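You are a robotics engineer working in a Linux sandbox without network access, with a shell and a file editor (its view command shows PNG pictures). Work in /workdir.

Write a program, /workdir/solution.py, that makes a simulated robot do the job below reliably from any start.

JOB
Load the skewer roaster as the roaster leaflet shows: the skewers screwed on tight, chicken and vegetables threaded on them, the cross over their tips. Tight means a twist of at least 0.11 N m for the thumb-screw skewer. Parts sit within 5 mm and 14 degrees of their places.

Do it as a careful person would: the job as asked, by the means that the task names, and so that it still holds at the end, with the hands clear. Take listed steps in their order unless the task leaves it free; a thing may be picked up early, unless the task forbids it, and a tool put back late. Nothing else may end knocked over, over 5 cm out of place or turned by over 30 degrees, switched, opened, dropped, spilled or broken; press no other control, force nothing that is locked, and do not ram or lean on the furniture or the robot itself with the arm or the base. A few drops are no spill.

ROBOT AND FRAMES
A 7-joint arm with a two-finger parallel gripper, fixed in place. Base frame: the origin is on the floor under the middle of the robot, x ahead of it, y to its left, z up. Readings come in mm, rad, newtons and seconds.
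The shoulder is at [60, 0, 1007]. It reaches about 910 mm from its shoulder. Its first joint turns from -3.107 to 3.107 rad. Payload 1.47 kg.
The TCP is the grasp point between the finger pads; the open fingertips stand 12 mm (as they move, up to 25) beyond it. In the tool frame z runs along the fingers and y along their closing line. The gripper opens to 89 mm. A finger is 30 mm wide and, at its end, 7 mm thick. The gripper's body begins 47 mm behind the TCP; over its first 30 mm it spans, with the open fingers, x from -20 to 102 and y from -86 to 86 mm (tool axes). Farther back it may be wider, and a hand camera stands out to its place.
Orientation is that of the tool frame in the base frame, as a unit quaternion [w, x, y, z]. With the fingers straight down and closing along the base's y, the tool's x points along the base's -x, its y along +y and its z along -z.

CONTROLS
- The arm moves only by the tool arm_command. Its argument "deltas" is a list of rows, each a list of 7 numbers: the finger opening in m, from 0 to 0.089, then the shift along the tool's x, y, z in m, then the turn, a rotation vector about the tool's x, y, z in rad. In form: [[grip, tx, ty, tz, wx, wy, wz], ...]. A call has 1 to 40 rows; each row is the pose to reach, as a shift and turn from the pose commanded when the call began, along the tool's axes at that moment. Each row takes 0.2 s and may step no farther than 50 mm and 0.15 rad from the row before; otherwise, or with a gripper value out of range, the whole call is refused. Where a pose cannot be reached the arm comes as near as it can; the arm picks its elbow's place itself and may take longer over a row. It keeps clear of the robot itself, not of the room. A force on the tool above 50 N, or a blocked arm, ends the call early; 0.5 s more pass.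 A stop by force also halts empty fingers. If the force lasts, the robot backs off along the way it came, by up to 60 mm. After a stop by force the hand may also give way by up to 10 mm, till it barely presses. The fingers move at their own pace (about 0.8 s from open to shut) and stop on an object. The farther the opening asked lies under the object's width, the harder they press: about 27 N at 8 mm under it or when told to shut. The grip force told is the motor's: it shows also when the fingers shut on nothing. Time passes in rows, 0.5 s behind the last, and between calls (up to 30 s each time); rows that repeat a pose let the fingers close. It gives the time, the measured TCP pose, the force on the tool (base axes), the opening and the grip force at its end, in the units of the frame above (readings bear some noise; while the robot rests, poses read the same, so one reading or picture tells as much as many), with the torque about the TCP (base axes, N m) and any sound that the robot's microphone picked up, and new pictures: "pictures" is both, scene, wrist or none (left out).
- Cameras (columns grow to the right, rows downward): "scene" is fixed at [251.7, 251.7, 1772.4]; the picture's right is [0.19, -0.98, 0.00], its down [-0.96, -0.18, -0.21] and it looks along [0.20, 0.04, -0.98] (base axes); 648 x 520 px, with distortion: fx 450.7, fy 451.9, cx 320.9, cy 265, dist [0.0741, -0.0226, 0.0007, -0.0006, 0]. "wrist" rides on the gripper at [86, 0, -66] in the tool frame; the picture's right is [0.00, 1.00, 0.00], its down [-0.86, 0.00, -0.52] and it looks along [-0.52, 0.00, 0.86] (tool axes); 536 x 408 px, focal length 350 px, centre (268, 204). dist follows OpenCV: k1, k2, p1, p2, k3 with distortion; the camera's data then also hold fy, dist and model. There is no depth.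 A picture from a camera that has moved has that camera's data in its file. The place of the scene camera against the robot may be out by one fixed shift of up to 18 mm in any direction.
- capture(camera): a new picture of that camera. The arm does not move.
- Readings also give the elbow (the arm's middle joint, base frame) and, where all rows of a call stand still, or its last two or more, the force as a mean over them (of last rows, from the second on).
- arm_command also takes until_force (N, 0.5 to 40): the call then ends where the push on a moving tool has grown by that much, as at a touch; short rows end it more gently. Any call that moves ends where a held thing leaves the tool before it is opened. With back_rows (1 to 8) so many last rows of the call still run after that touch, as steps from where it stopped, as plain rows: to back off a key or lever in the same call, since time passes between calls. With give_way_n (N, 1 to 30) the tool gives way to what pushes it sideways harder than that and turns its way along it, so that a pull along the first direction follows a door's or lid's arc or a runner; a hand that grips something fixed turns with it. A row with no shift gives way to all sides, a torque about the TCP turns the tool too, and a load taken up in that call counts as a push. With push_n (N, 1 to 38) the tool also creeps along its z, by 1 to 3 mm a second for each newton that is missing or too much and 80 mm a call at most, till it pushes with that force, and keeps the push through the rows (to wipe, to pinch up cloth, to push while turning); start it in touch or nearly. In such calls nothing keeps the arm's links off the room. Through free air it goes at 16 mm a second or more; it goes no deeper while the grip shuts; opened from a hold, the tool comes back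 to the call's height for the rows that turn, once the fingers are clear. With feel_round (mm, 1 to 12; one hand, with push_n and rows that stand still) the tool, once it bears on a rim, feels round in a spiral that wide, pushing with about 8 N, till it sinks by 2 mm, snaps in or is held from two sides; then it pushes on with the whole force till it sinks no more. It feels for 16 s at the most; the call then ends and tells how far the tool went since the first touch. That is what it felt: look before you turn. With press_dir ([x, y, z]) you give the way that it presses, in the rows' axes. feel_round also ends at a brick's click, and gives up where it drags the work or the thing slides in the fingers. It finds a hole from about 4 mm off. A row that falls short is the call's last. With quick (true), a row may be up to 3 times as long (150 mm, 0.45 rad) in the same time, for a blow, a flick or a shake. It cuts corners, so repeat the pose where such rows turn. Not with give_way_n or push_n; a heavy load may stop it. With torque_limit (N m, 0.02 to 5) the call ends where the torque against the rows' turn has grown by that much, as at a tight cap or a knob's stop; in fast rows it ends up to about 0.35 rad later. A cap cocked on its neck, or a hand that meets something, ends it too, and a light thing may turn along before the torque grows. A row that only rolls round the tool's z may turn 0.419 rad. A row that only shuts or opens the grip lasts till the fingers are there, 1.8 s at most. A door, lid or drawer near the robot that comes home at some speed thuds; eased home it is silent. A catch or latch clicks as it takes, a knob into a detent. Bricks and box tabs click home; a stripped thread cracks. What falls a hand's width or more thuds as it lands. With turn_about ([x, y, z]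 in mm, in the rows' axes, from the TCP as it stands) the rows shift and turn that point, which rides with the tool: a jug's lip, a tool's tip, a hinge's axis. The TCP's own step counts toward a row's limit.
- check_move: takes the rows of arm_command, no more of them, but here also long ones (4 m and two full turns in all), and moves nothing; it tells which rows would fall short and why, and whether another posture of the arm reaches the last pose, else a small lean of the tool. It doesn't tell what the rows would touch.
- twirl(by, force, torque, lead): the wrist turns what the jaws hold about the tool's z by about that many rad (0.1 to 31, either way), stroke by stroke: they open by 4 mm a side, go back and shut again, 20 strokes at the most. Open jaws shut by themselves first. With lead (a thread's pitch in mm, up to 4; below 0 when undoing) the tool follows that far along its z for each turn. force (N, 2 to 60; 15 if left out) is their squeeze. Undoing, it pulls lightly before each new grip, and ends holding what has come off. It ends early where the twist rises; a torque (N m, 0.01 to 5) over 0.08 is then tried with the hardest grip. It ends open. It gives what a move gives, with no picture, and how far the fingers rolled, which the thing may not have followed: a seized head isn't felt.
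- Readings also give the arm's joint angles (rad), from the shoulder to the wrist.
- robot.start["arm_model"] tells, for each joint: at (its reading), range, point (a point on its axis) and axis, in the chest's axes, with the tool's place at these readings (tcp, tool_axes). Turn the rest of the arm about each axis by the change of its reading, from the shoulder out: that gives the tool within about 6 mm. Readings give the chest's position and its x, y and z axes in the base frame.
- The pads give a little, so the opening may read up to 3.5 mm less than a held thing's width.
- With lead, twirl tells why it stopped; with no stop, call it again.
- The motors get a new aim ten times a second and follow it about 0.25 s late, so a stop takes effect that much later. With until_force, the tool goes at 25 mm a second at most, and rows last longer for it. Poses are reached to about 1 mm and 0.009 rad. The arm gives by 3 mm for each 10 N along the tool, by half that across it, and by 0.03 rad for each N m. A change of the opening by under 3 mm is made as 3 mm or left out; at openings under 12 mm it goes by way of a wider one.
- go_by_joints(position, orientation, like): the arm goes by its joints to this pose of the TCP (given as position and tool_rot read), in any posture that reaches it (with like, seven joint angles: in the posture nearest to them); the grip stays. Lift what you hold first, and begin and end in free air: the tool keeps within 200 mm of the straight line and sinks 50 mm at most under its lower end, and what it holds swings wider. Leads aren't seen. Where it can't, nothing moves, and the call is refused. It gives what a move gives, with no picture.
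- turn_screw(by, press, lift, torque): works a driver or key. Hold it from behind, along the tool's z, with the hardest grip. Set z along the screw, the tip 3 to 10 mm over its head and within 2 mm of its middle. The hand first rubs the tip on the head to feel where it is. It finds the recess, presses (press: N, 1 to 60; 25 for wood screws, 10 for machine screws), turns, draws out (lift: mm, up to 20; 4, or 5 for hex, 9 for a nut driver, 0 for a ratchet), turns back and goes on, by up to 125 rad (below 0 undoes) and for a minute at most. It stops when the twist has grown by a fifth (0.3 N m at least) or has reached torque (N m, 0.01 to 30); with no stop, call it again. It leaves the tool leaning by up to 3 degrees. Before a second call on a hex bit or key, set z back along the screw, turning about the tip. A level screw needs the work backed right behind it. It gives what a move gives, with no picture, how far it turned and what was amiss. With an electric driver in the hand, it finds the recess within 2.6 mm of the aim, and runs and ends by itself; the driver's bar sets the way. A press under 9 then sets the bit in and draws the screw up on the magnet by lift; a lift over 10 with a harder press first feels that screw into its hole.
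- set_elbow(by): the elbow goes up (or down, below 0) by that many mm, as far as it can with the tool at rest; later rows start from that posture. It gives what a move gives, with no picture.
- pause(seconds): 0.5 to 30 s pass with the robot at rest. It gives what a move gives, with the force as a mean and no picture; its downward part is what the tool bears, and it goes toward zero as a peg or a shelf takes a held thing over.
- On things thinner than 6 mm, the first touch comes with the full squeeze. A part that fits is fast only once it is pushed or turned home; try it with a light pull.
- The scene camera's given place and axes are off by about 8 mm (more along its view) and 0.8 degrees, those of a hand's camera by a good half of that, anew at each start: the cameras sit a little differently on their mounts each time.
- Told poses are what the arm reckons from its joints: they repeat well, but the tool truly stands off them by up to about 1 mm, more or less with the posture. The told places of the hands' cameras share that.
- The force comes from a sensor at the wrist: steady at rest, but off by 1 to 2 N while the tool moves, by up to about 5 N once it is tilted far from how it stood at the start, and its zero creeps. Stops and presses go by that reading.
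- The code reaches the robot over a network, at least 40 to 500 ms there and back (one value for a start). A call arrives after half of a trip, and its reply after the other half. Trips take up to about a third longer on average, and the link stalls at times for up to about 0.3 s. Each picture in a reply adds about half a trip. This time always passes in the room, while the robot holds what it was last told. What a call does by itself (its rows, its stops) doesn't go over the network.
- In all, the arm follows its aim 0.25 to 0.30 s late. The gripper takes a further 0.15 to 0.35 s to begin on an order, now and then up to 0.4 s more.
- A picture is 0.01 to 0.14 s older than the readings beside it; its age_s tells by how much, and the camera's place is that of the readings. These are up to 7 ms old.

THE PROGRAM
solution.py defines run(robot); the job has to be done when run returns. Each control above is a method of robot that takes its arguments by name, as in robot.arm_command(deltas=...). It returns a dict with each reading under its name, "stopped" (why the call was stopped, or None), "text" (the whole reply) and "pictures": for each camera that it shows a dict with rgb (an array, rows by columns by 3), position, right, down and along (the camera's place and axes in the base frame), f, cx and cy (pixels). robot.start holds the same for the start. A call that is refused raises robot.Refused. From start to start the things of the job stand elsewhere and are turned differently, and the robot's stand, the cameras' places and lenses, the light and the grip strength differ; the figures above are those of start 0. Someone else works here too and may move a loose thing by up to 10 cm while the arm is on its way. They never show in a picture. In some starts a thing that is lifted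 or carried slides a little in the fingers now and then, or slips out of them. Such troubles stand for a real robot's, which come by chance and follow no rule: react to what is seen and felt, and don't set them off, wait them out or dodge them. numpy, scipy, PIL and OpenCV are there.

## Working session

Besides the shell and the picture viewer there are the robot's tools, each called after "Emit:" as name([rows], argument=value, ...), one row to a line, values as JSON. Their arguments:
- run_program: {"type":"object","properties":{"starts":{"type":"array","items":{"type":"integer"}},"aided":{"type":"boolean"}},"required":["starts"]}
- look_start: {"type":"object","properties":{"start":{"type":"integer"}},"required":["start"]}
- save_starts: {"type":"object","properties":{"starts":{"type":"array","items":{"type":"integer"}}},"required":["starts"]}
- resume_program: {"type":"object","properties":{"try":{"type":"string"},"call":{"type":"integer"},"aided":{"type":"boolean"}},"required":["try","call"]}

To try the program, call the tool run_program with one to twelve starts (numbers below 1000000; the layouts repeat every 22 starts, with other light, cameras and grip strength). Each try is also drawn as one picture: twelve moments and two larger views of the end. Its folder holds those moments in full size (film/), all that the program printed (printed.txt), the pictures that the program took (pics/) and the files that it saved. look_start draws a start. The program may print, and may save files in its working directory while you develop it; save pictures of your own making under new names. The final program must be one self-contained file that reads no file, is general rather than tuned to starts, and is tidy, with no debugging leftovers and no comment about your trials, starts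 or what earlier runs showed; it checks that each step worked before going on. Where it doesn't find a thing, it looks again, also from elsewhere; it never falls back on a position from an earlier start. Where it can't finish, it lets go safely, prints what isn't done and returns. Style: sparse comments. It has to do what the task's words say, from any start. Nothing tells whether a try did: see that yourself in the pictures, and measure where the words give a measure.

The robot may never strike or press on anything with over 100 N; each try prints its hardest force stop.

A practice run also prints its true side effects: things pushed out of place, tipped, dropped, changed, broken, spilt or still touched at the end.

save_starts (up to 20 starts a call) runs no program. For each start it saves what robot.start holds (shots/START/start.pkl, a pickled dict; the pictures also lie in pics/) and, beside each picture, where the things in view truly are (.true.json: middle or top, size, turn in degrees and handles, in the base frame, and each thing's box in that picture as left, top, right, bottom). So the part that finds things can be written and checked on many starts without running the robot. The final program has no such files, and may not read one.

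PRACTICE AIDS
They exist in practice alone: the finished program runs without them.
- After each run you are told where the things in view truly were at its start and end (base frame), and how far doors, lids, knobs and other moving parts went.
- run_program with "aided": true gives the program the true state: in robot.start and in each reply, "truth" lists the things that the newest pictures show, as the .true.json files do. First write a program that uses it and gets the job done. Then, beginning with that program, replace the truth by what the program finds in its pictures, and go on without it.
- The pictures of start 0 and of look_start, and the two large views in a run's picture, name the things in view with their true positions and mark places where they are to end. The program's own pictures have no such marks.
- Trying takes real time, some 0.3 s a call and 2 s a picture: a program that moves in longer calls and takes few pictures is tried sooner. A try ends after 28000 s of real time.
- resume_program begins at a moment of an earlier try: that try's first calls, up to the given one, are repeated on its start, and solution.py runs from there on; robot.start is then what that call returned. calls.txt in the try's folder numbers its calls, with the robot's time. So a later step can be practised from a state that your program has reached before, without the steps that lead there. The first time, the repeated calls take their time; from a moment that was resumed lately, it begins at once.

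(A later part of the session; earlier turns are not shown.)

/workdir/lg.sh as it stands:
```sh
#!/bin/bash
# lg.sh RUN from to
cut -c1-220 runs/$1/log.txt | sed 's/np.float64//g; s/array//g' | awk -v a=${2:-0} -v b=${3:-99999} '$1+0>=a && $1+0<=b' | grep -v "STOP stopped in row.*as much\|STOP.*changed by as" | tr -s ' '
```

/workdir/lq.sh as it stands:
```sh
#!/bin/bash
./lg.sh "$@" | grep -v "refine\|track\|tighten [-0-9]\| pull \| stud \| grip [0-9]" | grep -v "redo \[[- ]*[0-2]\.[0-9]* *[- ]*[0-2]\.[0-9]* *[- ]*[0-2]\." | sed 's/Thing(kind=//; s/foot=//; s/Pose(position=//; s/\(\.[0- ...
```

Emit:
run_program(starts=[75,79,80,81,76,83,84,85,86,87], aided=true)

```text
start 75: the program ran to its end; ended at 1221 s after 470 calls; force stops 0; side effects: none; picture: runs/026_start75/film.png
truly, at the start (base frame, mm): spiced chicken chunk middle [201.0, 699.0, 754.0], turned -147.0 degrees; spiced chicken chunk middle [455.0, 714.0, 754.0], turned 97.0 degrees; red pepper chunk middle [417.0, 573.0, 752.0], turned -45.0 degrees; spiced chicken chunk middle [137.0, 613.0, 754.0], turned 136.0 degrees; spiced chicken chunk middle [313.0, 594.0, 758.0], turned 127.0 degrees; courgette round middle [319.0, 473.0, 752.0], turned -25.0 degrees; spiced chicken chunk middle [212.0, 578.0, 758.0], turned 5.0 degrees; spiced chicken chunk middle [265.0, 526.0, 758.0], turned 45.0 degrees; courgette round middle [270.0, 423.0, 752.0], turned -5.0 degrees; spiced chicken chunk middle [163.0, 528.0, 758.0], turned 30.0 degrees; spiced chicken chunk middle [216.0, 476.0, 758.0], turned 70.0 degrees; red pepper chunk middle [368.0, 523.0, 752.0], turned 15.0 degrees; top cross middle [693.0, 237.0, 761.0], turned -51.0 degrees; thumb-screw skewer middle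 [528.0, 166.0, 800.0], turned -51.0 degrees; thumb-screw skewer middle [591.0, 89.0, 800.0], turned -51.0 degrees; thumb-screw skewer middle [580.0, 209.0, 800.0], turned -51.0 degrees
truly, at the end (base frame, mm): spiced chicken chunk middle [416.0, 373.0, 827.0], turned -136.0 degrees; spiced chicken chunk middle [473.0, 316.0, 827.0], turned 134.0 degrees; red pepper chunk middle [472.0, 317.0, 805.0], turned -136.0 degrees; spiced chicken chunk middle [473.0, 431.0, 827.0], turned 133.0 degrees; spiced chicken chunk middle [416.0, 374.0, 783.0], turned 143.0 degrees; courgette round middle [530.0, 373.0, 805.0], turned -8.0 degrees; spiced chicken chunk middle [472.0, 317.0, 783.0], turned -44.0 degrees; spiced chicken chunk middle [529.0, 373.0, 783.0], turned 53.0 degrees; courgette round middle [416.0, 374.0, 805.0], turned -11.0 degrees; spiced chicken chunk middle [530.0, 373.0, 827.0], turned -44.0 degrees; spiced chicken chunk middle [473.0, 429.0, 783.0], turned 44.0 degrees; red pepper chunk middle [473.0, 430.0, 805.0], turned 43.0 degrees; top cross middle [472.0, 373.0, 858.0], turned -45.0 degrees; thumb-screw skewer middle [473.0, 430.0, 807.0], turned 124.0 degrees; thumb-screw skewer middle [529.0, 373.0, 807.0], turned 115.0 degrees; thumb-screw skewer middle [416.0, 373.0, 807.0], turned 123.0 degrees
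done

start 79: the program ran to its end; ended at 298 s after 121 calls; force stops 0; side effects: none; picture: runs/026_start79/film.png
truly, at the start (base frame, mm): spiced chicken chunk middle [263.0, 614.0, 754.0], turned 71.0 degrees; spiced chicken chunk middle [440.0, 575.0, 754.0], turned -127.0 degrees; red pepper chunk middle [362.0, 672.0, 748.0], turned -84.0 degrees; spiced chicken chunk middle [132.0, 398.0, 758.0], turned -104.0 degrees; spiced chicken chunk middle [327.0, 441.0, 758.0], turned 91.0 degrees; courgette round middle [317.0, 338.0, 752.0], turned -25.0 degrees; spiced chicken chunk middle [307.0, 561.0, 758.0], turned 29.0 degrees; spiced chicken chunk middle [264.0, 391.0, 758.0], turned 45.0 degrees; courgette round middle [267.0, 288.0, 752.0], turned -5.0 degrees; spiced chicken chunk middle [122.0, 485.0, 754.0], turned -179.0 degrees; spiced chicken chunk middle [196.0, 344.0, 758.0], turned 43.0 degrees; red pepper chunk middle [366.0, 387.0, 752.0], turned 15.0 degrees; top cross middle [659.0, 117.0, 761.0], turned -167.0 degrees; thumb-screw skewer middle [525.0, 8.0, 800.0], turned -46.0 degrees; thumb-screw skewer middle [594.0, -64.0, 800.0], turned -46.0 degrees; thumb-screw skewer middle [574.0, 55.0, 800.0], turned -46.0 degrees
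truly, at the end (base frame, mm): spiced chicken chunk middle [263.0, 614.0, 754.0], turned 71.0 degrees; red pepper chunk middle [362.0, 672.0, 748.0], turned -84.0 degrees; spiced chicken chunk middle [132.0, 398.0, 758.0], turned -104.0 degrees; spiced chicken chunk middle [327.0, 441.0, 758.0], turned 91.0 degrees; courgette round middle [317.0, 338.0, 752.0], turned -25.0 degrees; spiced chicken chunk middle [307.0, 561.0, 758.0], turned 29.0 degrees; spiced chicken chunk middle [264.0, 391.0, 758.0], turned 45.0 degrees; courgette round middle [267.0, 288.0, 752.0], turned -5.0 degrees; spiced chicken chunk middle [122.0, 485.0, 754.0], turned -179.0 degrees; spiced chicken chunk middle [196.0, 344.0, 758.0], turned 43.0 degrees; red pepper chunk middle [366.0, 387.0, 752.0], turned 15.0 degrees; top cross middle [659.0, 117.0, 761.0], turned -167.0 degrees; thumb-screw skewer middle [525.0, 8.0, 800.0], turned -46.0 degrees; thumb-screw skewer middle [594.0, -64.0, 800.0], turned -46.0 degrees; thumb-screw skewer middle [481.0, 232.0, 802.0], turned 121.0 degrees; thumb-screw skewer middle [643.0, -17.0, 800.0], turned -46.0 degrees
stopped a pose is out of reach

start 80: the program ran to its end; ended at 1829 s after 634 calls; force stops 0; side effects: none; picture: runs/026_start80/film.png
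truly, at the start (base frame, mm): spiced chicken chunk middle [553.0, 165.0, 758.0], turned -90.0 degrees; spiced chicken chunk middle [702.0, 100.0, 754.0], turned 65.0 degrees; red pepper chunk middle [553.0, 15.0, 752.0], turned -90.0 degrees; spiced chicken chunk middle [493.0, 252.0, 754.0], turned 84.0 degrees; spiced chicken chunk middle [515.0, 81.0, 758.0], turned -102.0 degrees; courgette round middle [413.0, 15.0, 752.0], turned -70.0 degrees; spiced chicken chunk middle [420.0, 247.0, 754.0], turned -175.0 degrees; spiced chicken chunk middle [413.0, 90.0, 758.0], turned 0.0 degrees; courgette round middle [343.0, 15.0, 752.0], turned -50.0 degrees; spiced chicken chunk middle [325.0, 89.0, 758.0], turned -82.0 degrees; red pepper chunk middle [483.0, 15.0, 752.0], turned -30.0 degrees; top cross middle [498.0, -419.0, 761.0], turned -94.0 degrees; thumb-screw skewer middle [329.0, -356.0, 800.0], turned -94.0 degrees; thumb-screw skewer middle [322.0, -456.0, 800.0], turned -94.0 degrees; thumb-screw skewer middle [397.0, -361.0, 800.0], turned -94.0 degrees; thumb-screw skewer middle [390.0, -461.0, 800.0], turned -94.0 degrees
truly, at the end (base frame, mm): spiced chicken chunk middle [488.0, -129.0, 827.0], turned -90.0 degrees; spiced chicken chunk middle [488.0, -209.0, 827.0], turned -89.0 degrees; red pepper chunk middle [408.0, -208.0, 805.0], turned -92.0 degrees; spiced chicken chunk middle [408.0, -209.0, 827.0], turned 94.0 degrees; spiced chicken chunk middle [488.0, -129.0, 783.0], turned 176.0 degrees; courgette round middle [408.0, -129.0, 805.0], turned -71.0 degrees; spiced chicken chunk middle [407.0, -129.0, 827.0], turned -178.0 degrees; spiced chicken chunk middle [407.0, -208.0, 783.0], turned -88.0 degrees; courgette round middle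 [488.0, -210.0, 805.0], turned -63.0 degrees; spiced chicken chunk middle [488.0, -209.0, 783.0], turned -6.0 degrees; spiced chicken chunk middle [407.0, -129.0, 783.0], turned -94.0 degrees; red pepper chunk middle [488.0, -128.0, 805.0], turned 1.0 degrees; top cross middle [448.0, -169.0, 858.0], turned -90.0 degrees; thumb-screw skewer middle [408.0, -129.0, 807.0], turned -161.0 degrees; thumb-screw skewer middle [407.0, -209.0, 807.0], turned 80.0 degrees; thumb-screw skewer middle [488.0, -129.0, 807.0], turned 90.0 degrees
done

start 81: the program ran to its end; ended at 1918 s after 647 calls; force stops 0; side effects: none; picture: runs/026_start81/film.png
truly, at the start (base frame, mm): spiced chicken chunk middle [553.0, 115.0, 758.0], turned -90.0 degrees; spiced chicken chunk middle [662.0, 69.0, 754.0], turned -143.0 degrees; red pepper chunk middle [553.0, -35.0, 752.0], turned -90.0 degrees; spiced chicken chunk middle [483.0, 115.0, 758.0], turned -65.0 degrees; spiced chicken chunk middle [483.0, 40.0, 758.0], turned -25.0 degrees; courgette round middle [415.0, -24.0, 752.0], turned 86.0 degrees; spiced chicken chunk middle [412.0, 203.0, 754.0], turned 52.0 degrees; spiced chicken chunk middle [413.0, 40.0, 758.0], turned 0.0 degrees; courgette round middle [343.0, -35.0, 752.0], turned -50.0 degrees; spiced chicken chunk middle [424.0, 128.0, 758.0], turned -8.0 degrees; spiced chicken chunk middle [341.0, 51.0, 758.0], turned -69.0 degrees; red pepper chunk middle [496.0, -57.0, 752.0], turned 166.0 degrees; top cross middle [497.0, -486.0, 761.0], turned -95.0 degrees; thumb-screw skewer middle [330.0, -420.0, 800.0], turned -95.0 degrees; thumb-screw skewer middle [320.0, -520.0, 800.0], turned -95.0 degrees; thumb-screw skewer middle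 [397.0, -426.0, 800.0], turned -95.0 degrees
truly, at the end (base frame, mm): spiced chicken chunk middle [553.0, 115.0, 758.0], turned -90.0 degrees; spiced chicken chunk middle [662.0, 69.0, 754.0], turned -143.0 degrees; red pepper chunk middle [403.0, -257.0, 805.0], turned -91.0 degrees; spiced chicken chunk middle [483.0, -254.0, 783.0], turned -80.0 degrees; spiced chicken chunk middle [480.0, -175.0, 783.0], turned 1.0 degrees; courgette round middle [392.0, -102.0, 758.0], turned -133.0 degrees; spiced chicken chunk middle [412.0, 203.0, 754.0], turned 52.0 degrees; spiced chicken chunk middle [400.0, -178.0, 783.0], turned 87.0 degrees; courgette round middle [400.0, -177.0, 805.0], turned -71.0 degrees; spiced chicken chunk middle [424.0, 128.0, 758.0], turned -8.0 degrees; spiced chicken chunk middle [403.0, -257.0, 783.0], turned -88.0 degrees; red pepper chunk middle [480.0, -174.0, 805.0], turned 179.0 degrees; top cross middle [497.0, -485.0, 761.0], turned -96.0 degrees; thumb-screw skewer middle [479.0, -175.0, 807.0], turned 85.0 degrees; thumb-screw skewer middle [483.0, -255.0, 807.0], turned 120.0 degrees; thumb-screw skewer middle [403.0, -258.0, 807.0], turned -149.0 degrees
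stopped no courgette was found within reach

start 76: the program ran to its end; ended at 1768 s after 649 calls; force stops 0; side effects: none; picture: runs/026_start76/film.png
truly, at the start (base frame, mm): spiced chicken chunk middle [290.0, 503.0, 754.0], turned 49.0 degrees; spiced chicken chunk middle [589.0, 558.0, 754.0], turned 28.0 degrees; red pepper chunk middle [495.0, 420.0, 752.0], turned 127.0 degrees; spiced chicken chunk middle [235.0, 360.0, 758.0], turned 30.0 degrees; spiced chicken chunk middle [419.0, 405.0, 758.0], turned 20.0 degrees; courgette round middle [423.0, 303.0, 752.0], turned -25.0 degrees; spiced chicken chunk middle [484.0, 531.0, 754.0], turned 142.0 degrees; spiced chicken chunk middle [370.0, 356.0, 758.0], turned 45.0 degrees; courgette round middle [373.0, 253.0, 752.0], turned -5.0 degrees; spiced chicken chunk middle [363.0, 565.0, 754.0], turned -105.0 degrees; spiced chicken chunk middle [329.0, 313.0, 758.0], turned 137.0 degrees; red pepper chunk middle [472.0, 352.0, 752.0], turned 15.0 degrees; top cross middle [793.0, 49.0, 761.0], turned -41.0 degrees; thumb-screw skewer middle [641.0, -48.0, 800.0], turned -41.0 degrees; thumb-screw skewer middle [716.0, -114.0, 800.0], turned -41.0 degrees; thumb-screw skewer middle [686.0, 3.0, 800.0], turned -41.0 degrees
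truly, at the end (base frame, mm): spiced chicken chunk middle [578.0, 251.0, 827.0], turned 43.0 degrees; spiced chicken chunk middle [578.0, 139.0, 827.0], turned -46.0 degrees; red pepper chunk middle [577.0, 139.0, 805.0], turned 139.0 degrees; spiced chicken chunk middle [633.0, 195.0, 827.0], turned 47.0 degrees; spiced chicken chunk middle [521.0, 195.0, 783.0], turned 56.0 degrees; courgette round middle [634.0, 196.0, 805.0], turned -68.0 degrees; spiced chicken chunk middle [578.0, 138.0, 783.0], turned 138.0 degrees; spiced chicken chunk middle [634.0, 195.0, 783.0], turned 55.0 degrees; courgette round middle [521.0, 196.0, 805.0], turned 16.0 degrees; spiced chicken chunk middle [520.0, 195.0, 827.0], turned -137.0 degrees; spiced chicken chunk middle [577.0, 252.0, 783.0], turned 132.0 degrees; red pepper chunk middle [578.0, 252.0, 805.0], turned 45.0 degrees; top cross middle [577.0, 195.0, 858.0], turned -45.0 degrees; thumb-screw skewer middle [520.0, 195.0, 807.0], turned 122.0 degrees; thumb-screw skewer middle [634.0, 195.0, 807.0], turned 120.0 degrees; thumb-screw skewer middle [577.0, 252.0, 807.0], turned 135.0 degrees
done

start 83: the program ran to its end; ended at 1763 s after 666 calls; force stops 0; side effects: none; picture: runs/026_start83/film.png
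truly, at the start (base frame, mm): spiced chicken chunk middle [166.0, 590.0, 754.0], turned -46.0 degrees; spiced chicken chunk middle [382.0, 629.0, 754.0], turned 112.0 degrees; red pepper chunk middle [346.0, 506.0, 752.0], turned 56.0 degrees; spiced chicken chunk middle [273.0, 607.0, 758.0], turned -178.0 degrees; spiced chicken chunk middle [278.0, 476.0, 758.0], turned 20.0 degrees; courgette round middle [303.0, 361.0, 752.0], turned -50.0 degrees; spiced chicken chunk middle [196.0, 479.0, 758.0], turned 133.0 degrees; spiced chicken chunk middle [250.0, 403.0, 758.0], turned -85.0 degrees; courgette round middle [220.0, 308.0, 752.0], turned -140.0 degrees; spiced chicken chunk middle [41.0, 465.0, 754.0], turned -123.0 degrees; spiced chicken chunk middle [179.0, 377.0, 758.0], turned 70.0 degrees; red pepper chunk middle [346.0, 426.0, 752.0], turned 46.0 degrees; top cross middle [656.0, 97.0, 761.0], turned 145.0 degrees; thumb-screw skewer middle [490.0, 33.0, 800.0], turned -42.0 degrees; thumb-screw skewer middle [564.0, -33.0, 800.0], turned -42.0 degrees; thumb-screw skewer middle [535.0, 84.0, 800.0], turned -42.0 degrees
truly, at the end (base frame, mm): spiced chicken chunk middle [437.0, 323.0, 827.0], turned -45.0 degrees; spiced chicken chunk middle [380.0, 268.0, 827.0], turned 46.0 degrees; red pepper chunk middle [437.0, 324.0, 805.0], turned -44.0 degrees; spiced chicken chunk middle [493.0, 267.0, 827.0], turned 133.0 degrees; spiced chicken chunk middle [380.0, 267.0, 783.0], turned 38.0 degrees; courgette round middle [493.0, 267.0, 805.0], turned -103.0 degrees; spiced chicken chunk middle [436.0, 210.0, 783.0], turned 137.0 degrees; spiced chicken chunk middle [492.0, 267.0, 783.0], turned -136.0 degrees; courgette round middle [380.0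, 267.0, 805.0], turned -173.0 degrees; spiced chicken chunk middle [436.0, 210.0, 827.0], turned -137.0 degrees; spiced chicken chunk middle [436.0, 324.0, 783.0], turned 45.0 degrees; red pepper chunk middle [437.0, 211.0, 805.0], turned -135.0 degrees; top cross middle [437.0, 267.0, 858.0], turned 135.0 degrees; thumb-screw skewer middle [436.0, 323.0, 807.0], turned 145.0 degrees; thumb-screw skewer middle [436.0, 210.0, 807.0], turned 127.0 degrees; thumb-screw skewer middle [379.0, 267.0, 807.0], turned -158.0 degrees
done

start 84: the program ran to its end; ended at 237 s after 103 calls; force stops 0; side effects: none; picture: runs/026_start84/film.png
truly, at the start (base frame, mm): spiced chicken chunk middle [507.0, 204.0, 754.0], turned 7.0 degrees; spiced chicken chunk middle [658.0, 147.0, 754.0], turned -43.0 degrees; red pepper chunk middle [553.0, -35.0, 752.0], turned -90.0 degrees; spiced chicken chunk middle [561.0, 124.0, 758.0], turned -114.0 degrees; spiced chicken chunk middle [483.0, 40.0, 758.0], turned -25.0 degrees; courgette round middle [413.0, -35.0, 752.0], turned -70.0 degrees; spiced chicken chunk middle [401.0, 109.0, 758.0], turned -174.0 degrees; spiced chicken chunk middle [413.0, 40.0, 758.0], turned 0.0 degrees; courgette round middle [343.0, -35.0, 752.0], turned -50.0 degrees; spiced chicken chunk middle [491.0, 138.0, 758.0], turned 58.0 degrees; spiced chicken chunk middle [343.0, 40.0, 758.0], turned 25.0 degrees; red pepper chunk middle [483.0, -35.0, 752.0], turned -30.0 degrees; top cross middle [496.0, -467.0, 761.0], turned -92.0 degrees; thumb-screw skewer middle [325.0, -412.0, 800.0], turned -92.0 degrees; thumb-screw skewer middle [322.0, -511.0, 800.0], turned -92.0 degrees; thumb-screw skewer middle [393.0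, -414.0, 800.0], turned -92.0 degrees
truly, at the end (base frame, mm): red pepper chunk middle [553.0, -35.0, 752.0], turned -90.0 degrees; spiced chicken chunk middle [483.0, 40.0, 758.0], turned -25.0 degrees; courgette round middle [413.0, -35.0, 752.0], turned -70.0 degrees; spiced chicken chunk middle [413.0, 40.0, 758.0], turned 0.0 degrees; courgette round middle [343.0, -35.0, 752.0], turned -50.0 degrees; spiced chicken chunk middle [491.0, 138.0, 758.0], turned 58.0 degrees; spiced chicken chunk middle [343.0, 40.0, 758.0], turned 25.0 degrees; red pepper chunk middle [483.0, -35.0, 752.0], turned -30.0 degrees; top cross middle [496.0, -467.0, 761.0], turned -92.0 degrees; thumb-screw skewer middle [325.0, -412.0, 800.0], turned -92.0 degrees; thumb-screw skewer middle [322.0, -511.0, 800.0], turned -92.0 degrees; thumb-screw skewer middle [466.0, -345.0, 771.0], turned 2.0 degrees; thumb-screw skewer middle [390.0, -514.0, 800.0], turned -92.0 degrees; cast-iron roaster dish middle [448.0, -220.0, 750.0], turned -90.0 degrees; steel tray middle [428.0, -465.0, 745.0], turned -92.0 degrees; roaster leaflet middle [743.0, -118.0, 873.0], turned -93.0 degrees
stopped a pose is out of reach

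start 85: the program ran to its end; ended at 252 s after 107 calls; force stops 0; side effects: none; picture: runs/026_start85/film.png
truly, at the start (base frame, mm): spiced chicken chunk middle [202.0, 585.0, 758.0], turned 152.0 degrees; spiced chicken chunk middle [363.0, 631.0, 758.0], turned -5.0 degrees; red pepper chunk middle [416.0, 578.0, 752.0], turned -45.0 degrees; spiced chicken chunk middle [272.0, 641.0, 758.0], turned 40.0 degrees; spiced chicken chunk middle [313.0, 582.0, 758.0], turned 20.0 degrees; courgette round middle [317.0, 479.0, 752.0], turned -25.0 degrees; spiced chicken chunk middle [226.0, 727.0, 754.0], turned -64.0 degrees; spiced chicken chunk middle [248.0, 523.0, 758.0], turned -9.0 degrees; courgette round middle [261.0, 422.0, 752.0], turned 94.0 degrees; spiced chicken chunk middle [88.0, 577.0, 754.0], turned -29.0 degrees; spiced chicken chunk middle [208.0, 468.0, 758.0], turned -167.0 degrees; red pepper chunk middle [366.0, 529.0, 752.0], turned 15.0 degrees; top cross middle [677.0, 252.0, 761.0], turned -44.0 degrees; thumb-screw skewer middle [521.0, 161.0, 800.0], turned -44.0 degrees; thumb-screw skewer middle [594.0, 92.0, 800.0], turned -44.0 degrees; thumb-screw skewer middle [568.0, 210.0, 800.0], turned -44.0 degrees
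truly, at the end (base frame, mm): spiced chicken chunk middle [202.0, 585.0, 758.0], turned 152.0 degrees; spiced chicken chunk middle [363.0, 631.0, 758.0], turned -5.0 degrees; red pepper chunk middle [416.0, 578.0, 752.0], turned -45.0 degrees; spiced chicken chunk middle [272.0, 641.0, 758.0], turned 40.0 degrees; spiced chicken chunk middle [313.0, 582.0, 758.0], turned 20.0 degrees; courgette round middle [317.0, 479.0, 752.0], turned -25.0 degrees; spiced chicken chunk middle [226.0, 727.0, 754.0], turned -64.0 degrees; spiced chicken chunk middle [248.0, 523.0, 758.0], turned -9.0 degrees; courgette round middle [261.0, 422.0, 752.0], turned 94.0 degrees; spiced chicken chunk middle [88.0, 577.0, 754.0], turned -29.0 degrees; spiced chicken chunk middle [208.0, 468.0, 758.0], turned -167.0 degrees; red pepper chunk middle [366.0, 529.0, 752.0], turned 15.0 degrees; top cross middle [679.0, 249.0, 761.0], turned -44.0 degrees; thumb-screw skewer middle [524.0, 159.0, 800.0], turned -44.0 degrees; thumb-screw skewer middle [596.0, 90.0, 800.0], turned -44.0 degrees; thumb-screw skewer middle [493.0, 372.0, 802.0], turned 133.0 degrees
stopped a pose is out of reach

start 86: the program ran to its end; ended at 1781 s after 679 calls; force stops 0; side effects: none; picture: runs/026_start86/film.png
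truly, at the start (base frame, mm): spiced chicken chunk middle [219.0, 594.0, 758.0], turned 178.0 degrees; spiced chicken chunk middle [292.0, 561.0, 758.0], turned -5.0 degrees; red pepper chunk middle [345.0, 508.0, 752.0], turned -45.0 degrees; spiced chicken chunk middle [299.0, 645.0, 754.0], turned -143.0 degrees; spiced chicken chunk middle [268.0, 491.0, 758.0], turned -118.0 degrees; courgette round middle [246.0, 409.0, 752.0], turned -25.0 degrees; spiced chicken chunk middle [82.0, 455.0, 758.0], turned -148.0 degrees; spiced chicken chunk middle [193.0, 462.0, 758.0], turned 45.0 degrees; courgette round middle [210.0, 351.0, 752.0], turned 55.0 degrees; spiced chicken chunk middle [111.0, 599.0, 754.0], turned 107.0 degrees; spiced chicken chunk middle [144.0, 412.0, 758.0], turned 70.0 degrees; red pepper chunk middle [322.0, 447.0, 752.0], turned 118.0 degrees; top cross middle [615.0, 157.0, 761.0], turned -42.0 degrees; thumb-screw skewer middle [463.0, 61.0, 800.0], turned -42.0 degrees; thumb-screw skewer middle [537.0, -6.0, 800.0], turned -42.0 degrees; thumb-screw skewer middle [508.0, 112.0, 800.0], turned -42.0 degrees
truly, at the end (base frame, mm): spiced chicken chunk middle [458.0, 302.0, 827.0], turned 135.0 degrees; spiced chicken chunk middle [400.0, 244.0, 783.0], turned -46.0 degrees; red pepper chunk middle [400.0, 359.0, 805.0], turned -45.0 degrees; spiced chicken chunk middle [344.0, 302.0, 827.0], turned -46.0 degrees; spiced chicken chunk middle [458.0, 301.0, 783.0], turned -138.0 degrees; courgette round middle [458.0, 302.0, 805.0], turned -88.0 degrees; spiced chicken chunk middle [400.0, 358.0, 827.0], turned 135.0 degrees; spiced chicken chunk middle [400.0, 359.0, 783.0], turned 47.0 degrees; courgette round middle [344.0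, 302.0, 805.0], turned 77.0 degrees; spiced chicken chunk middle [402.0, 245.0, 827.0], turned 46.0 degrees; spiced chicken chunk middle [344.0, 302.0, 783.0], turned 43.0 degrees; red pepper chunk middle [401.0, 244.0, 805.0], turned 43.0 degrees; top cross middle [400.0, 301.0, 858.0], turned -45.0 degrees; thumb-screw skewer middle [401.0, 358.0, 807.0], turned 133.0 degrees; thumb-screw skewer middle [457.0, 301.0, 807.0], turned 138.0 degrees; thumb-screw skewer middle [344.0, 301.0, 807.0], turned 146.0 degrees
done

start 87: the program ran to its end; ended at 1637 s after 631 calls; force stops 0; side effects: none; picture: runs/026_start87/film.png
truly, at the start (base frame, mm): spiced chicken chunk middle [600.0, 352.0, 754.0], turned 135.0 degrees; spiced chicken chunk middle [637.0, 222.0, 754.0], turned 76.0 degrees; red pepper chunk middle [553.0, 115.0, 752.0], turned -90.0 degrees; spiced chicken chunk middle [380.0, 354.0, 754.0], turned 164.0 degrees; spiced chicken chunk middle [483.0, 190.0, 758.0], turned -25.0 degrees; courgette round middle [413.0, 115.0, 752.0], turned -70.0 degrees; spiced chicken chunk middle [486.0, 354.0, 754.0], turned -40.0 degrees; spiced chicken chunk middle [413.0, 190.0, 758.0], turned 0.0 degrees; courgette round middle [343.0, 115.0, 752.0], turned -50.0 degrees; spiced chicken chunk middle [489.0, 255.0, 758.0], turned 164.0 degrees; spiced chicken chunk middle [343.0, 190.0, 758.0], turned 25.0 degrees; red pepper chunk middle [483.0, 115.0, 752.0], turned -30.0 degrees; top cross middle [506.0, -333.0, 761.0], turned -87.0 degrees; thumb-screw skewer middle [330.0, -294.0, 800.0], turned -87.0 degrees; thumb-screw skewer middle [337.0, -394.0, 800.0], turned -87.0 degrees; thumb-screw skewer middle [398.0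, -290.0, 800.0], turned -87.0 degrees
truly, at the end (base frame, mm): spiced chicken chunk middle [486.0, -110.0, 827.0], turned 92.0 degrees; spiced chicken chunk middle [484.0, -30.0, 827.0], turned 3.0 degrees; red pepper chunk middle [483.0, -31.0, 805.0], turned -178.0 degrees; spiced chicken chunk middle [406.0, -112.0, 827.0], turned 91.0 degrees; spiced chicken chunk middle [403.0, -32.0, 783.0], turned -91.0 degrees; courgette round middle [485.0, -111.0, 805.0], turned 1.0 degrees; spiced chicken chunk middle [404.0, -32.0, 827.0], turned -88.0 degrees; spiced chicken chunk middle [483.0, -30.0, 783.0], turned 9.0 degrees; courgette round middle [404.0, -32.0, 805.0], turned -114.0 degrees; spiced chicken chunk middle [485.0, -110.0, 783.0], turned 90.0 degrees; spiced chicken chunk middle [405.0, -111.0, 783.0], turned 3.0 degrees; red pepper chunk middle [406.0, -112.0, 805.0], turned 179.0 degrees; top cross middle [444.0, -71.0, 858.0], turned -89.0 degrees; thumb-screw skewer middle [483.0, -30.0, 807.0], turned 98.0 degrees; thumb-screw skewer middle [485.0, -110.0, 807.0], turned 103.0 degrees; thumb-screw skewer middle [403.0, -32.0, 807.0], turned 105.0 degrees
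done
```

```bash
cd /workdir; ./lq.sh 026_start79 60 200 | head -50; echo; ./lq.sh 026_start84 30 200 | head -40;  echo; ./lq.sh 026_start85 60 200 | head -30
```

```text
60 redo [-0.38 -8.08 19.41] 0.21
62 redo [ -1.5 -0.4 -52.28] 0.01
63 redo [ -3.3 -1.3 -42.68] 0.01
64 redo [ -4. -2. -36.98] 0.01
65 redo [ -1.6 -0.1 -26.48] 0.00
66 redo [ -1.8 -1.3 -20.68] 0.00
67 redo [ -2.8 -1.7 -17.78] 0.00
67 == screw_on 1
68 redo [ -0.9 -0.2 -97.18] 0.00
69 redo [ -1.3 -0.6 -93.68] 0.00
70 redo [ -3.4 -0.8 -83.38] 0.00
72 redo [ 19.86 -34.56 29.62] 0.63
73 redo [ 17.86 -33.76 28.32] 0.62
74 redo [ 16.26 -32.96 26.92] 0.62
74 TROUBLE a pose is out of reach
76 == screw_on 1
80 redo [ 20.76 -48.66 55.92] 0.61
81 redo [ 19.46 -47.96 54.72] 0.60
82 redo [ 19.56 -48.06 53.82] 0.60
82 TROUBLE a pose is out of reach
86 == screw_on 1
89 redo [ 25.13 -55.42 66.12] 0.63
90 redo [ 23.93 -54.52 65.22] 0.63
91 redo [ 23.43 -53.42 63.82] 0.63
91 TROUBLE a pose is out of reach
93 == screw_on 1
97 redo [ 22.36 -55.86 65.92] 0.63
98 redo [ 22.06 -55.06 65.12] 0.63
99 redo [ 20.66 -54.16 63.82] 0.62
99 TROUBLE a pose is out of reach
101 == screw_on 1
106 redo [ 24.93 -56.12 66.02] 0.64
107 redo [ 23.73 -55.72 65.22] 0.63
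108 redo [ 23.43 -54.62 64.02] 0.63
108 TROUBLE a pose is out of reach
111 == screw_on 1
116 redo [ 25.03 -56.02 65.92] 0.63
117 redo [ 24.73 -55.12 65.02] 0.63
118 redo [ 23.73 -54.82 64.22] 0.62
118 TROUBLE a pose is out of reach
121 END calls 121 sim 297.8 cpu 53.47

30 == screw_on 0
37 dish again [0.05 0.03 0.03 0. ] 0.98 [-0. -0.04 -0.01 -0. ]
45 survey [ 450.8 -316. 738.96] ['sk', 'sk', 'cr', 'sk', 'co', 'co', 'ch', 'ch', 'ch', 'ch', 'ch', 'pe', 'ch', 'ch', 'pe', 'ch']
45 leaning Fit(x=([ 323.47, -412.35, 742.94, -0. , 0.01]), support=(0.86), seen=np.int64(188)) 0.67
45 leaning Fit(x=([ 323.26, -412.42, 742.72, -0. , 0.01]), support=(0.90), seen=np.int64(188)) 0.77
45 leaning Fit(x=([ 434.79, -349.32, 740.56, -0.43, -0.25]), support=(0.57), seen=np.int64(223)) 0.74
45 lying 0.91 'skewer', ([ 426.29, -305.25, 751.81]), yaw=(1.67))
49 lying close 0.97 'skewer', ([ 432.54, -309. , 751.81]), yaw=(1.57))
49 lying grasp 34 ((1.41), ([ 432.54, -295.43, 770.31]), yaw=(4.71), lean=(1.05)), (-0.45))
55 redo [-25.04 -35.08 27.16] 1.07
56 redo [-25.54 -34.18 27.06] 1.07
57 redo [-25.14 -33.28 26.86] 1.07
57 TROUBLE a pose is out of reach
58 redo [-25.64 -32.08 27.16] 1.07
59 redo [-25.64 -30.98 27.06] 1.06
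60 redo [-26.14 -30.48 26.86] 1.06
61 redo [-26.24 -29.38 26.86] 1.05
62 redo [-25.74 -28.08 27.86] 1.05
63 redo [-25.94 -26.98 27.36] 1.05
65 == screw_on 0
68 redo [ -8.26 -7.37 -27.61] 0.09
69 redo [ -7.66 -6.67 -25.11] 0.09
70 redo [ -8.16 -4.77 -23.31] 0.08
70 TROUBLE a pose is out of reach
72 == screw_on 0
75 redo [ -8.72 -3.75 -36.21] 0.08
76 redo [ -8.22 -2.45 -33.01] 0.08
77 redo [ -8.42 -1.65 -30.31] 0.07
77 TROUBLE a pose is out of reach
79 == screw_on 0
81 redo [ -7.91 0.36 -36.31] 0.08
82 redo [ -8.01 0.36 -33.01] 0.08
83 redo [ -7.81 1.46 -30.11] 0.07
83 TROUBLE a pose is out of reach
85 == screw_on 0
87 redo [ -8.34 2.54 -36.11] 0.07
88 redo [ -8.24 2.64 -33.31] 0.07
89 redo [ -7.54 3.84 -30.11] 0.07
89 TROUBLE a pose is out of reach
91 == screw_on 0

60 redo [ 7.63 -27.42 27.13] 0.72
61 redo [ 7.63 -27.42 27.13] 0.72
63 redo [ -1.8 -1.4 -38.59] 0.00
64 redo [ -2.3 -1.5 -24.99] 0.01
65 redo [ -3.5 -2.6 -18.09] 0.01
68 == screw_on 1
69 redo [ -0.6 -1.1 -75.09] 0.00
70 redo [ -1.1 -1.3 -71.09] 0.00
71 redo [ -1.4 -1.4 -66.09] 0.01
72 redo [ -6.87 -9.31 -42.01] 0.09
73 redo [ -5.87 -7.61 -30.91] 0.06
74 redo [ -4.77 -5.31 -19.21] 0.03
74 TROUBLE a pose is out of reach
76 == screw_on 1
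78 redo [ -3.11 -1.52 -12.91] 0.01
79 redo [-2.81 -1.82 -8.71] 0.00
80 redo [-3.21 -1.82 -7.31] 0.00
80 TROUBLE a pose is out of reach
82 == screw_on 1
84 redo [-2.12 -0.31 -9.31] 0.00
85 redo [-2.32 -0.61 -5.21] 0.01
86 redo [-2.52 -1.41 -3.51] 0.01
86 TROUBLE a pose is out of reach
88 == screw_on 1
91 redo [ -2.05 -0.73 -10.31] 0.00
92 redo [-1.25 -1.83 -6.81] 0.01
93 redo [-2.75 -1.13 -5.31] 0.00
93 TROUBLE a pose is out of reach
95 == screw_on 1
97 redo [ -1.3 -0.73 -10.11] 0.00
```

```bash
cd /workdir; cat t28.py; for r in "026_start79 44 75" "026_start84 44 70" "026_start85 44 75"; do echo $r; python t28.py $r | cut -c1-190; done
```

```text
from dev import *
import sys
d=sys.argv[1]; L=readlog(d)
for l in L[int(sys.argv[2]):int(sys.argv[3])+1]:
    R=tool_axes(l); p=Pose(np.array(l['position']),np.arctan2(R[0,1],-R[1,1]),np.arctan2(R[2,0],-R[2,2]))
    print(l['n'],p.position.round(),'tw %.2f lean %.2f'%(twist(p),p.lean),np.array(l['joint angles']),l['elbow'][2],l['gripper_width'],(l['stopped'] or '')[:40],' '.join(t for t in l['text'].split('\n') if 'short' in t or 'limit' in t)[:130])
026_start79 44 75
44 [552. 222. 908.] tw 0.64 lean 0.01 [ 0.33  0.28  0.11  1.86 -0.03  0.99 -0.62] 1273.9 88.8  
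45 [509. 143. 890.] tw 0.76 lean 0.55 [ 0.13 -0.04  0.08  2.45  0.9   0.53 -1.61] 1302.1 88.8  
46 [508. 144. 890.] tw 0.75 lean 0.55 [ 0.13 -0.05  0.09  2.45  0.9   0.53 -1.6 ] 1302.0 88.8  
47 [531. 184. 814.] tw -1.37 lean 1.10 [ 1.24  1.28 -0.75  1.26  2.77 -1.11 -1.08] 1054.8 27.1  
48 [531. 185. 785.] tw -1.37 lean 1.10 [ 1.17  1.3  -0.61  1.23  2.65 -1.13 -0.96] 1042.9 27.1 stopped in row 12: the force on the tool 
49 [531. 184. 786.] tw -1.37 lean 1.10 [ 1.17  1.3  -0.61  1.23  2.64 -1.13 -0.96] 1043.9 27.1  
50 [531. 184. 786.] tw -1.37 lean 1.10 [ 1.17  1.3  -0.61  1.23  2.64 -1.13 -0.96] 1043.9 4.8  
51 [531. 184. 831.] tw -1.37 lean 1.10 [ 1.18  1.18 -0.61  1.3   2.61 -1.15 -1.  ] 1078.0 4.8  
52 [505. 240. 844.] tw -0.15 lean -0.28 [ 0.37  1.26  0.5   0.54  2.74 -1.66 -2.86] 1053.1 4.8  out of reach, approached as far as the arm can: row 16 (row 16: joint 6 at its end (1 is at th
53 [505. 240. 844.] tw -0.15 lean -0.27 [ 0.37  1.26  0.5   0.55  2.74 -1.66 -2.86] 1053.0 4.8  out of reach, approached as far as the arm can: row 1 (row 1: joint 6 at its end (1 is at the 
54 [504. 241. 844.] tw -0.15 lean -0.28 [ 0.41  1.27  0.34  0.5   2.87 -1.67 -2.92] 1047.1 4.8  out of reach, approached as far as the arm can: row 1 (row 1: joint 5, 6 at its end (1 is at t
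55 [504. 240. 844.] tw -0.14 lean -0.28 [ 0.41  1.24  0.34  0.55  2.88 -1.65 -2.91] 1055.0 4.8  out of reach, approached as far as the arm can: row 2 (row 2: joint 5, 6 at its end (1 is at t
56 [503. 241. 843.] tw -0.14 lean -0.29 [ 0.41  1.26  0.35  0.51  2.87 -1.67 -2.92] 1048.0 4.8  out of reach, approached as far as the arm can: row 1 (row 1: joint 5, 6 at its end (1 is at t
57 [502. 240. 843.] tw -0.14 lean -0.29 [ 0.41  1.25  0.35  0.55  2.87 -1.66 -2.92] 1052.8 4.8  out of reach, approached as far as the arm can: row 1 (row 1: joint 5, 6 at its end (1 is at t
58 [502. 241. 844.] tw -0.14 lean -0.29 [ 0.41  1.25  0.35  0.54  2.87 -1.66 -2.92] 1051.9 4.8  out of reach, approached as far as the arm can: row 2 (row 2: joint 6 at its end (1 is at the 
59 [501. 240. 843.] tw -0.13 lean -0.29 [ 0.41  1.26  0.35  0.53  2.87 -1.67 -2.93] 1049.0 4.8  out of reach, approached as far as the arm can: row 1 (row 1: joint 5, 6 at its end (1 is at t
60 [501. 240. 843.] tw -0.13 lean -0.29 [ 0.41  1.26  0.35  0.53  2.87 -1.67 -2.93] 1049.0 4.8  out of reach, approached as far as the arm can: row 1 (row 1: joint 6 at its end (1 is at the 
61 [501. 240. 843.] tw -0.13 lean -0.29 [ 0.41  1.26  0.35  0.52  2.87 -1.67 -2.93] 1049.0 14.7  
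62 [500. 240. 861.] tw -0.13 lean -0.28 [ 0.45  1.19  0.12  0.59  3.07 -1.65 -2.99] 1069.0 14.7  out of reach, approached as far as the arm can: row 2 (row 2: joint 5, 6 at its end (1 is at 
63 [498. 239. 871.] tw -0.13 lean -0.28 [ 0.45  1.16  0.13  0.61  3.06 -1.66 -2.99] 1077.0 14.7  out of reach, approached as far as the arm can: row 1 (row 1: joint 5, 6 at its end (1 is at 
64 [497. 238. 876.] tw -0.13 lean -0.28 [ 0.45  1.13  0.14  0.65  3.06 -1.65 -2.98] 1086.0 14.7  out of reach, approached as far as the arm can: row 1 (row 1: joint 5, 6 at its end (1 is at 
65 [495. 238. 887.] tw -0.13 lean -0.28 [ 0.45  1.11  0.14  0.65  3.06 -1.66 -2.98] 1090.8 14.7  out of reach, approached as far as the arm can: row 1 (row 1: joint 5, 6 at its end (1 is at 
66 [495. 237. 893.] tw -0.13 lean -0.27 [ 0.44  1.08  0.14  0.69  3.05 -1.65 -2.98] 1100.0 14.7  out of reach, approached as far as the arm can: row 1 (row 1: joint 5, 6 at its end (1 is at 
67 [494. 236. 896.] tw -0.13 lean -0.27 [ 0.44  1.07  0.15  0.7   3.05 -1.65 -2.98] 1102.1 14.7  out of reach, approached as far as the arm can: row 1 (row 1: joint 5, 6 at its end (1 is at 
68 [493. 236. 901.] tw -0.13 lean -0.27 [ 0.44  1.06  0.15  0.7   3.05 -1.66 -2.97] 1105.0 14.7  out of reach, approached as far as the arm can: row 2 (row 2: joint 5, 6 at its end (1 is at 
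69 [493. 236. 905.] tw -0.13 lean -0.26 [ 0.44  1.04  0.15  0.72  3.05 -1.65 -2.97] 1110.1 14.7  out of reach, approached as far as the arm can: row 1 (row 1: joint 5, 6 at its end (1 is at 
70 [491. 236. 915.] tw -0.13 lean -0.26 [ 0.44  1.03  0.16  0.72  3.05 -1.67 -2.97] 1114.1 14.7  out of reach, approached as far as the arm can: row 1 (row 1: joint 5, 6 at its end (1 is at 
71 [ 502.  243. 1038.] tw -0.13 lean 0.30 [ 0.17  0.4   0.54  1.34  2.83 -1.17 -2.79] 1259.0 14.7  
72 [ 480.  284. 1001.] tw 0.51 lean 0.09 [ 0.01  1.03  1.52  1.14  2.08 -1.66 -3.06] 1156.2 14.7  out of reach, approached as far as the arm can: row 7 (row 7: joint 6, 7 at its end (1 is at
73 [ 478.  285. 1000.] tw 0.51 lean 0.09 [ 0.01  1.02  1.52  1.16  2.09 -1.65 -3.06] 1156.9 14.7  out of reach, approached as far as the arm can: row 1 (row 1: joint 6, 7 at its end (1 is at
74 [477. 286. 998.] tw 0.52 lean 0.09 [ 0.    1.03  1.52  1.17  2.09 -1.65 -3.06] 1157.1 14.7  out of reach, approached as far as the arm can: row 1 (row 1: joint 6, 7 at its end (1 is at th
75 [477. 286. 998.] tw 0.53 lean 0.09 [ 0.    1.03  1.52  1.17  2.09 -1.65 -3.07] 1156.0 24.8  
026_start84 44 70
44 [ 498. -355.  963.] tw 0.00 lean 0.10 [-0.68  0.24  0.    1.77 -0.01  1.02  0.01] 1278.9 88.8  
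45 [ 405. -359.  963.] tw -1.57 lean 0.11 [-0.57  0.11 -0.19  1.93 -0.1   1.12  1.65] 1292.9 88.8  
46 [ 434. -353.  909.] tw -0.64 lean 0.00 [-0.63  0.21 -0.13  1.96  0.02  0.98  0.62] 1283.0 88.8  
47 [ 473. -305.  908.] tw 0.64 lean -0.00 [-0.66  0.2   0.03  1.96 -0.01  0.98 -0.63] 1282.9 88.8  
48 [ 474. -306.  908.] tw 0.64 lean 0.00 [-0.66  0.21  0.03  1.95  0.    0.98 -0.64] 1283.0 88.8  
49 [ 385. -306.  890.] tw 0.76 lean 0.55 [-0.77 -0.12 -0.09  2.52  0.87  0.54 -1.59] 1304.0 88.8  
50 [ 432. -295.  816.] tw -0.90 lean 1.05 [-2.5  -1.04  2.28  2.04  2.38 -0.48 -0.78] 1126.0 27.1  
51 [ 433. -295.  784.] tw -0.90 lean 1.05 [-2.51 -1.13  2.31  2.01  2.39 -0.45 -0.73] 1099.9 27.1 stopped in row 13: the force on the tool 
52 [ 432. -295.  786.] tw -0.90 lean 1.05 [-2.51 -1.13  2.31  2.01  2.39 -0.46 -0.73] 1100.9 27.1  
53 [ 432. -295.  786.] tw -0.89 lean 1.04 [-2.5  -1.13  2.3   2.02  2.39 -0.45 -0.72] 1100.9 4.8  
54 [ 432. -295.  830.] tw -0.90 lean 1.04 [-2.49 -0.99  2.27  2.06  2.35 -0.5  -0.79] 1141.0 4.8  
55 [ 451. -272.  852.] tw -0.54 lean 0.44 [-3.06 -0.42  2.52  1.93  3.06 -0.52 -2.38] 1257.0 4.8  out of reach, approached as far as the arm can: row 7 (row 7: joint 1, 5 at its end (1 is at
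56 [ 450. -271.  852.] tw -0.53 lean 0.44 [-3.06 -0.41  2.53  1.93  3.05 -0.52 -2.39] 1257.9 4.8  out of reach, approached as far as the arm can: row 1 (row 1: joint 1, 5 at its end (1 is at
57 [ 451. -270.  852.] tw -0.53 lean 0.44 [-3.06 -0.41  2.53  1.93  3.05 -0.52 -2.38] 1257.9 4.8  out of reach, approached as far as the arm can: row 1 (row 1: joint 1, 5 at its end (1 is at
58 [ 450. -269.  852.] tw -0.54 lean 0.44 [-3.05 -0.41  2.52  1.94  3.05 -0.52 -2.38] 1258.0 4.8  out of reach, approached as far as the arm can: row 1 (row 1: joint 1, 5 at its end (1 is at
59 [ 450. -268.  852.] tw -0.53 lean 0.43 [-3.07 -0.41  2.54  1.93  3.06 -0.52 -2.4 ] 1259.0 4.8  out of reach, approached as far as the arm can: row 1 (row 1: joint 1, 5 at its end (1 is at
60 [ 450. -267.  852.] tw -0.53 lean 0.43 [-3.07 -0.41  2.54  1.94  3.06 -0.52 -2.4 ] 1259.1 4.8  out of reach, approached as far as the arm can: row 1 (row 1: joint 1, 5 at its end (1 is at
61 [ 450. -266.  852.] tw -0.52 lean 0.43 [-3.06 -0.41  2.54  1.94  3.05 -0.53 -2.4 ] 1259.0 4.8  out of reach, approached as far as the arm can: row 1 (row 1: joint 1, 5 at its end (1 is at
62 [ 450. -265.  853.] tw -0.53 lean 0.43 [-3.06 -0.41  2.53  1.94  3.05 -0.53 -2.39] 1259.0 4.8  out of reach, approached as far as the arm can: row 1 (row 1: joint 1, 5 at its end (1 is at
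63 [ 450. -264.  853.] tw -0.53 lean 0.43 [-3.05 -0.41  2.53  1.94  3.05 -0.53 -2.39] 1259.2 4.8  out of reach, approached as far as the arm can: row 1 (row 1: joint 1, 5 at its end (1 is at
64 [ 450. -264.  853.] tw -0.52 lean 0.43 [-3.06 -0.41  2.54  1.94  3.05 -0.53 -2.4 ] 1259.0 14.9  
65 [ 450. -264.  913.] tw -0.52 lean 0.43 [-3.04 -0.31  2.52  1.87  3.02 -0.68 -2.41] 1273.2 14.9  
66 [ 450. -265.  999.] tw -0.52 lean 0.43 [-3.02 -0.24  2.48  1.7   3.01 -0.9  -2.46] 1282.0 14.9  
67 [ 450. -264.  999.] tw -0.53 lean 0.43 [-3.02 -0.23  2.48  1.71  3.02 -0.89 -2.46] 1283.1 14.9  
68 [ 453. -258. 1011.] tw -0.54 lean 0.39 [-3.05 -0.26  2.49  1.64  3.06 -0.97 -2.5 ] 1279.0 14.9  out of reach, approached as far as the arm can: row 1 (row 1: joint 1, 5 at its end (1 is a
69 [ 454. -257. 1013.] tw -0.54 lean 0.40 [-3.04 -0.26  2.49  1.63  3.06 -0.98 -2.5 ] 1279.9 14.9  out of reach, approached as far as the arm can: row 1 (row 1: joint 1, 5 at its end (1 is a
70 [ 453. -256. 1015.] tw -0.54 lean 0.39 [-3.05 -0.26  2.49  1.62  3.07 -0.99 -2.51] 1280.0 14.9  out of reach, approached as far as the arm can: row 1 (row 1: joint 1, 5 at its end (1 is a
026_start85 44 75
44 [565. 293. 908.] tw -0.65 lean -0.00 [ 0.83  0.46 -0.38  1.63  0.19  1.09  0.53] 1248.0 89.0  
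45 [532. 346. 908.] tw 0.64 lean -0.00 [ 0.75  0.44 -0.14  1.63  0.07  1.08 -0.68] 1250.1 89.0  
46 [532. 345. 909.] tw 0.65 lean 0.00 [ 0.75  0.44 -0.14  1.64  0.07  1.07 -0.7 ] 1251.1 89.0  
47 [507. 260. 891.] tw 0.76 lean 0.55 [ 0.46  0.09 -0.04  2.28  0.86  0.56 -1.55] 1294.1 89.0  
48 [515. 317. 815.] tw -1.34 lean 1.05 [ 1.36  1.41 -0.9   0.94  2.99 -1.17 -1.31] 1022.1 26.9  
49 [514. 317. 783.] tw -1.34 lean 1.05 [ 1.25  1.4  -0.55  0.9   2.64 -1.21 -1.09] 1012.9 26.9 stopped in row 13: the force on the tool 
50 [515. 317. 784.] tw -1.34 lean 1.05 [ 1.25  1.39 -0.55  0.91  2.64 -1.2  -1.09] 1015.0 26.9  
51 [514. 317. 784.] tw -1.34 lean 1.05 [ 1.25  1.39 -0.55  0.91  2.64 -1.2  -1.09] 1015.2 4.8  
52 [514. 317. 829.] tw -1.34 lean 1.05 [ 1.26  1.27 -0.55  0.99  2.6  -1.22 -1.13] 1049.9 4.8  
53 [498. 372. 851.] tw -0.24 lean 0.04 [ 0.58  1.2   0.6   0.56  2.57 -1.43 -2.72] 1072.1 4.8  out of reach, approached as far as the arm can: row 13 (row 13: the arm is stretched; short by 
54 [497. 372. 851.] tw -0.24 lean 0.03 [ 0.61  1.26  0.6   0.44  2.56 -1.48 -2.75] 1055.9 4.8  out of reach, approached as far as the arm can: row 1 (row 1: the arm is stretched; short by 6.
55 [496. 373. 851.] tw -0.24 lean 0.03 [ 0.61  1.26  0.61  0.44  2.54 -1.49 -2.75] 1054.9 4.8  out of reach, approached as far as the arm can: row 1 (row 1: the arm is stretched; short by 6.
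56 [496. 373. 852.] tw -0.23 lean 0.03 [ 0.61  1.26  0.63  0.44  2.54 -1.49 -2.76] 1054.8 4.8  out of reach, approached as far as the arm can: row 2 (row 2: the arm is stretched; short by 5.
57 [496. 373. 852.] tw -0.23 lean 0.03 [ 0.61  1.26  0.63  0.44  2.54 -1.49 -2.76] 1054.8 4.8  out of reach, approached as far as the arm can: row 1 (row 1: the arm is stretched; short by 6.
58 [495. 373. 851.] tw -0.22 lean 0.02 [ 0.61  1.26  0.62  0.45  2.55 -1.49 -2.77] 1056.9 4.8  out of reach, approached as far as the arm can: row 1 (row 1: the arm is stretched; short by 6.
59 [495. 372. 852.] tw -0.22 lean 0.02 [ 0.61  1.26  0.62  0.45  2.55 -1.49 -2.77] 1056.1 4.8  out of reach, approached as far as the arm can: row 1 (row 1: the arm is stretched; short by 5.
60 [495. 372. 852.] tw -0.22 lean 0.02 [ 0.61  1.26  0.62  0.45  2.55 -1.49 -2.77] 1056.1 4.8  out of reach, approached as far as the arm can: row 1 (row 1: the arm is stretched; short by 7.
61 [495. 372. 852.] tw -0.22 lean 0.02 [ 0.61  1.26  0.62  0.45  2.55 -1.49 -2.77] 1056.1 4.8  out of reach, approached as far as the arm can: row 1 (row 1: the arm is stretched; short by 7.
62 [495. 372. 852.] tw -0.22 lean 0.02 [ 0.61  1.26  0.62  0.45  2.55 -1.49 -2.77] 1056.1 14.7  
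63 [493. 371. 876.] tw -0.22 lean 0.03 [ 0.59  1.23  0.73  0.46  2.45 -1.53 -2.74] 1067.8 14.7  out of reach, approached as far as the arm can: row 2 (row 2: joint 6 at its end (1 is at the 
64 [493. 371. 889.] tw -0.22 lean 0.04 [ 0.6   1.23  0.77  0.41  2.41 -1.57 -2.75] 1068.9 14.7  out of reach, approached as far as the arm can: row 1 (row 1: joint 6 at its end (1 is at the 
65 [492. 370. 896.] tw -0.22 lean 0.04 [ 0.59  1.22  0.79  0.42  2.4  -1.58 -2.74] 1072.9 14.7  out of reach, approached as far as the arm can: row 1 (row 1: joint 6 at its end (1 is at the 
66 [490. 369. 914.] tw -0.22 lean 0.05 [ 0.61  1.21  0.82  0.38  2.37 -1.62 -2.75] 1077.1 14.7  
67 [490. 369. 914.] tw -0.22 lean 0.05 [ 0.59  1.19  0.82  0.43  2.37 -1.6  -2.73] 1082.1 14.7  out of reach, approached as far as the arm can: row 1 (row 1: the arm is stretched; short by 4
68 [490. 370. 916.] tw -0.22 lean 0.05 [ 0.54  1.21  1.07  0.5   2.16 -1.62 -2.67] 1087.9 14.7  
69 [489. 369. 924.] tw -0.22 lean 0.05 [ 0.56  1.21  1.08  0.45  2.14 -1.65 -2.68] 1087.9 14.7  out of reach, approached as far as the arm can: row 2 (row 2: joint 6 at its end (1 is at the 
70 [488. 369. 928.] tw -0.22 lean 0.06 [ 0.56  1.2   1.09  0.45  2.13 -1.66 -2.68] 1089.0 14.7  out of reach, approached as far as the arm can: row 1 (row 1: joint 6 at its end (1 is at the 
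71 [488. 369. 933.] tw -0.22 lean 0.06 [ 0.54  1.18  1.1   0.5   2.13 -1.65 -2.66] 1096.0 14.7  out of reach, approached as far as the arm can: row 1 (row 1: joint 6 at its end (1 is at the 
72 [495. 379. 996.] tw -0.22 lean 0.21 [ 0.57  1.08  1.09  0.45  2.1  -1.64 -2.67] 1123.0 14.7  out of reach, approached as far as the arm can: row 4 (row 4: joint 6 at its end (1 is at the 
73 [ 496.  381. 1008.] tw -0.22 lean 0.24 [ 0.53  1.06  1.18  0.53  2.04 -1.63 -2.62] 1133.9 14.7  out of reach, approached as far as the arm can: row 1 (row 1: joint 6 at its end (1 is at t
74 [ 497.  383. 1019.] tw -0.22 lean 0.26 [ 0.55  1.05  1.18  0.49  2.02 -1.63 -2.64] 1136.1 14.7  out of reach, approached as far as the arm can: row 1 (row 1: joint 6 at its end (1 is at t
75 [ 496.  384. 1019.] tw -0.22 lean 0.26 [ 0.55  1.05  1.18  0.49  2.02 -1.63 -2.64] 1136.1 25.0  
```

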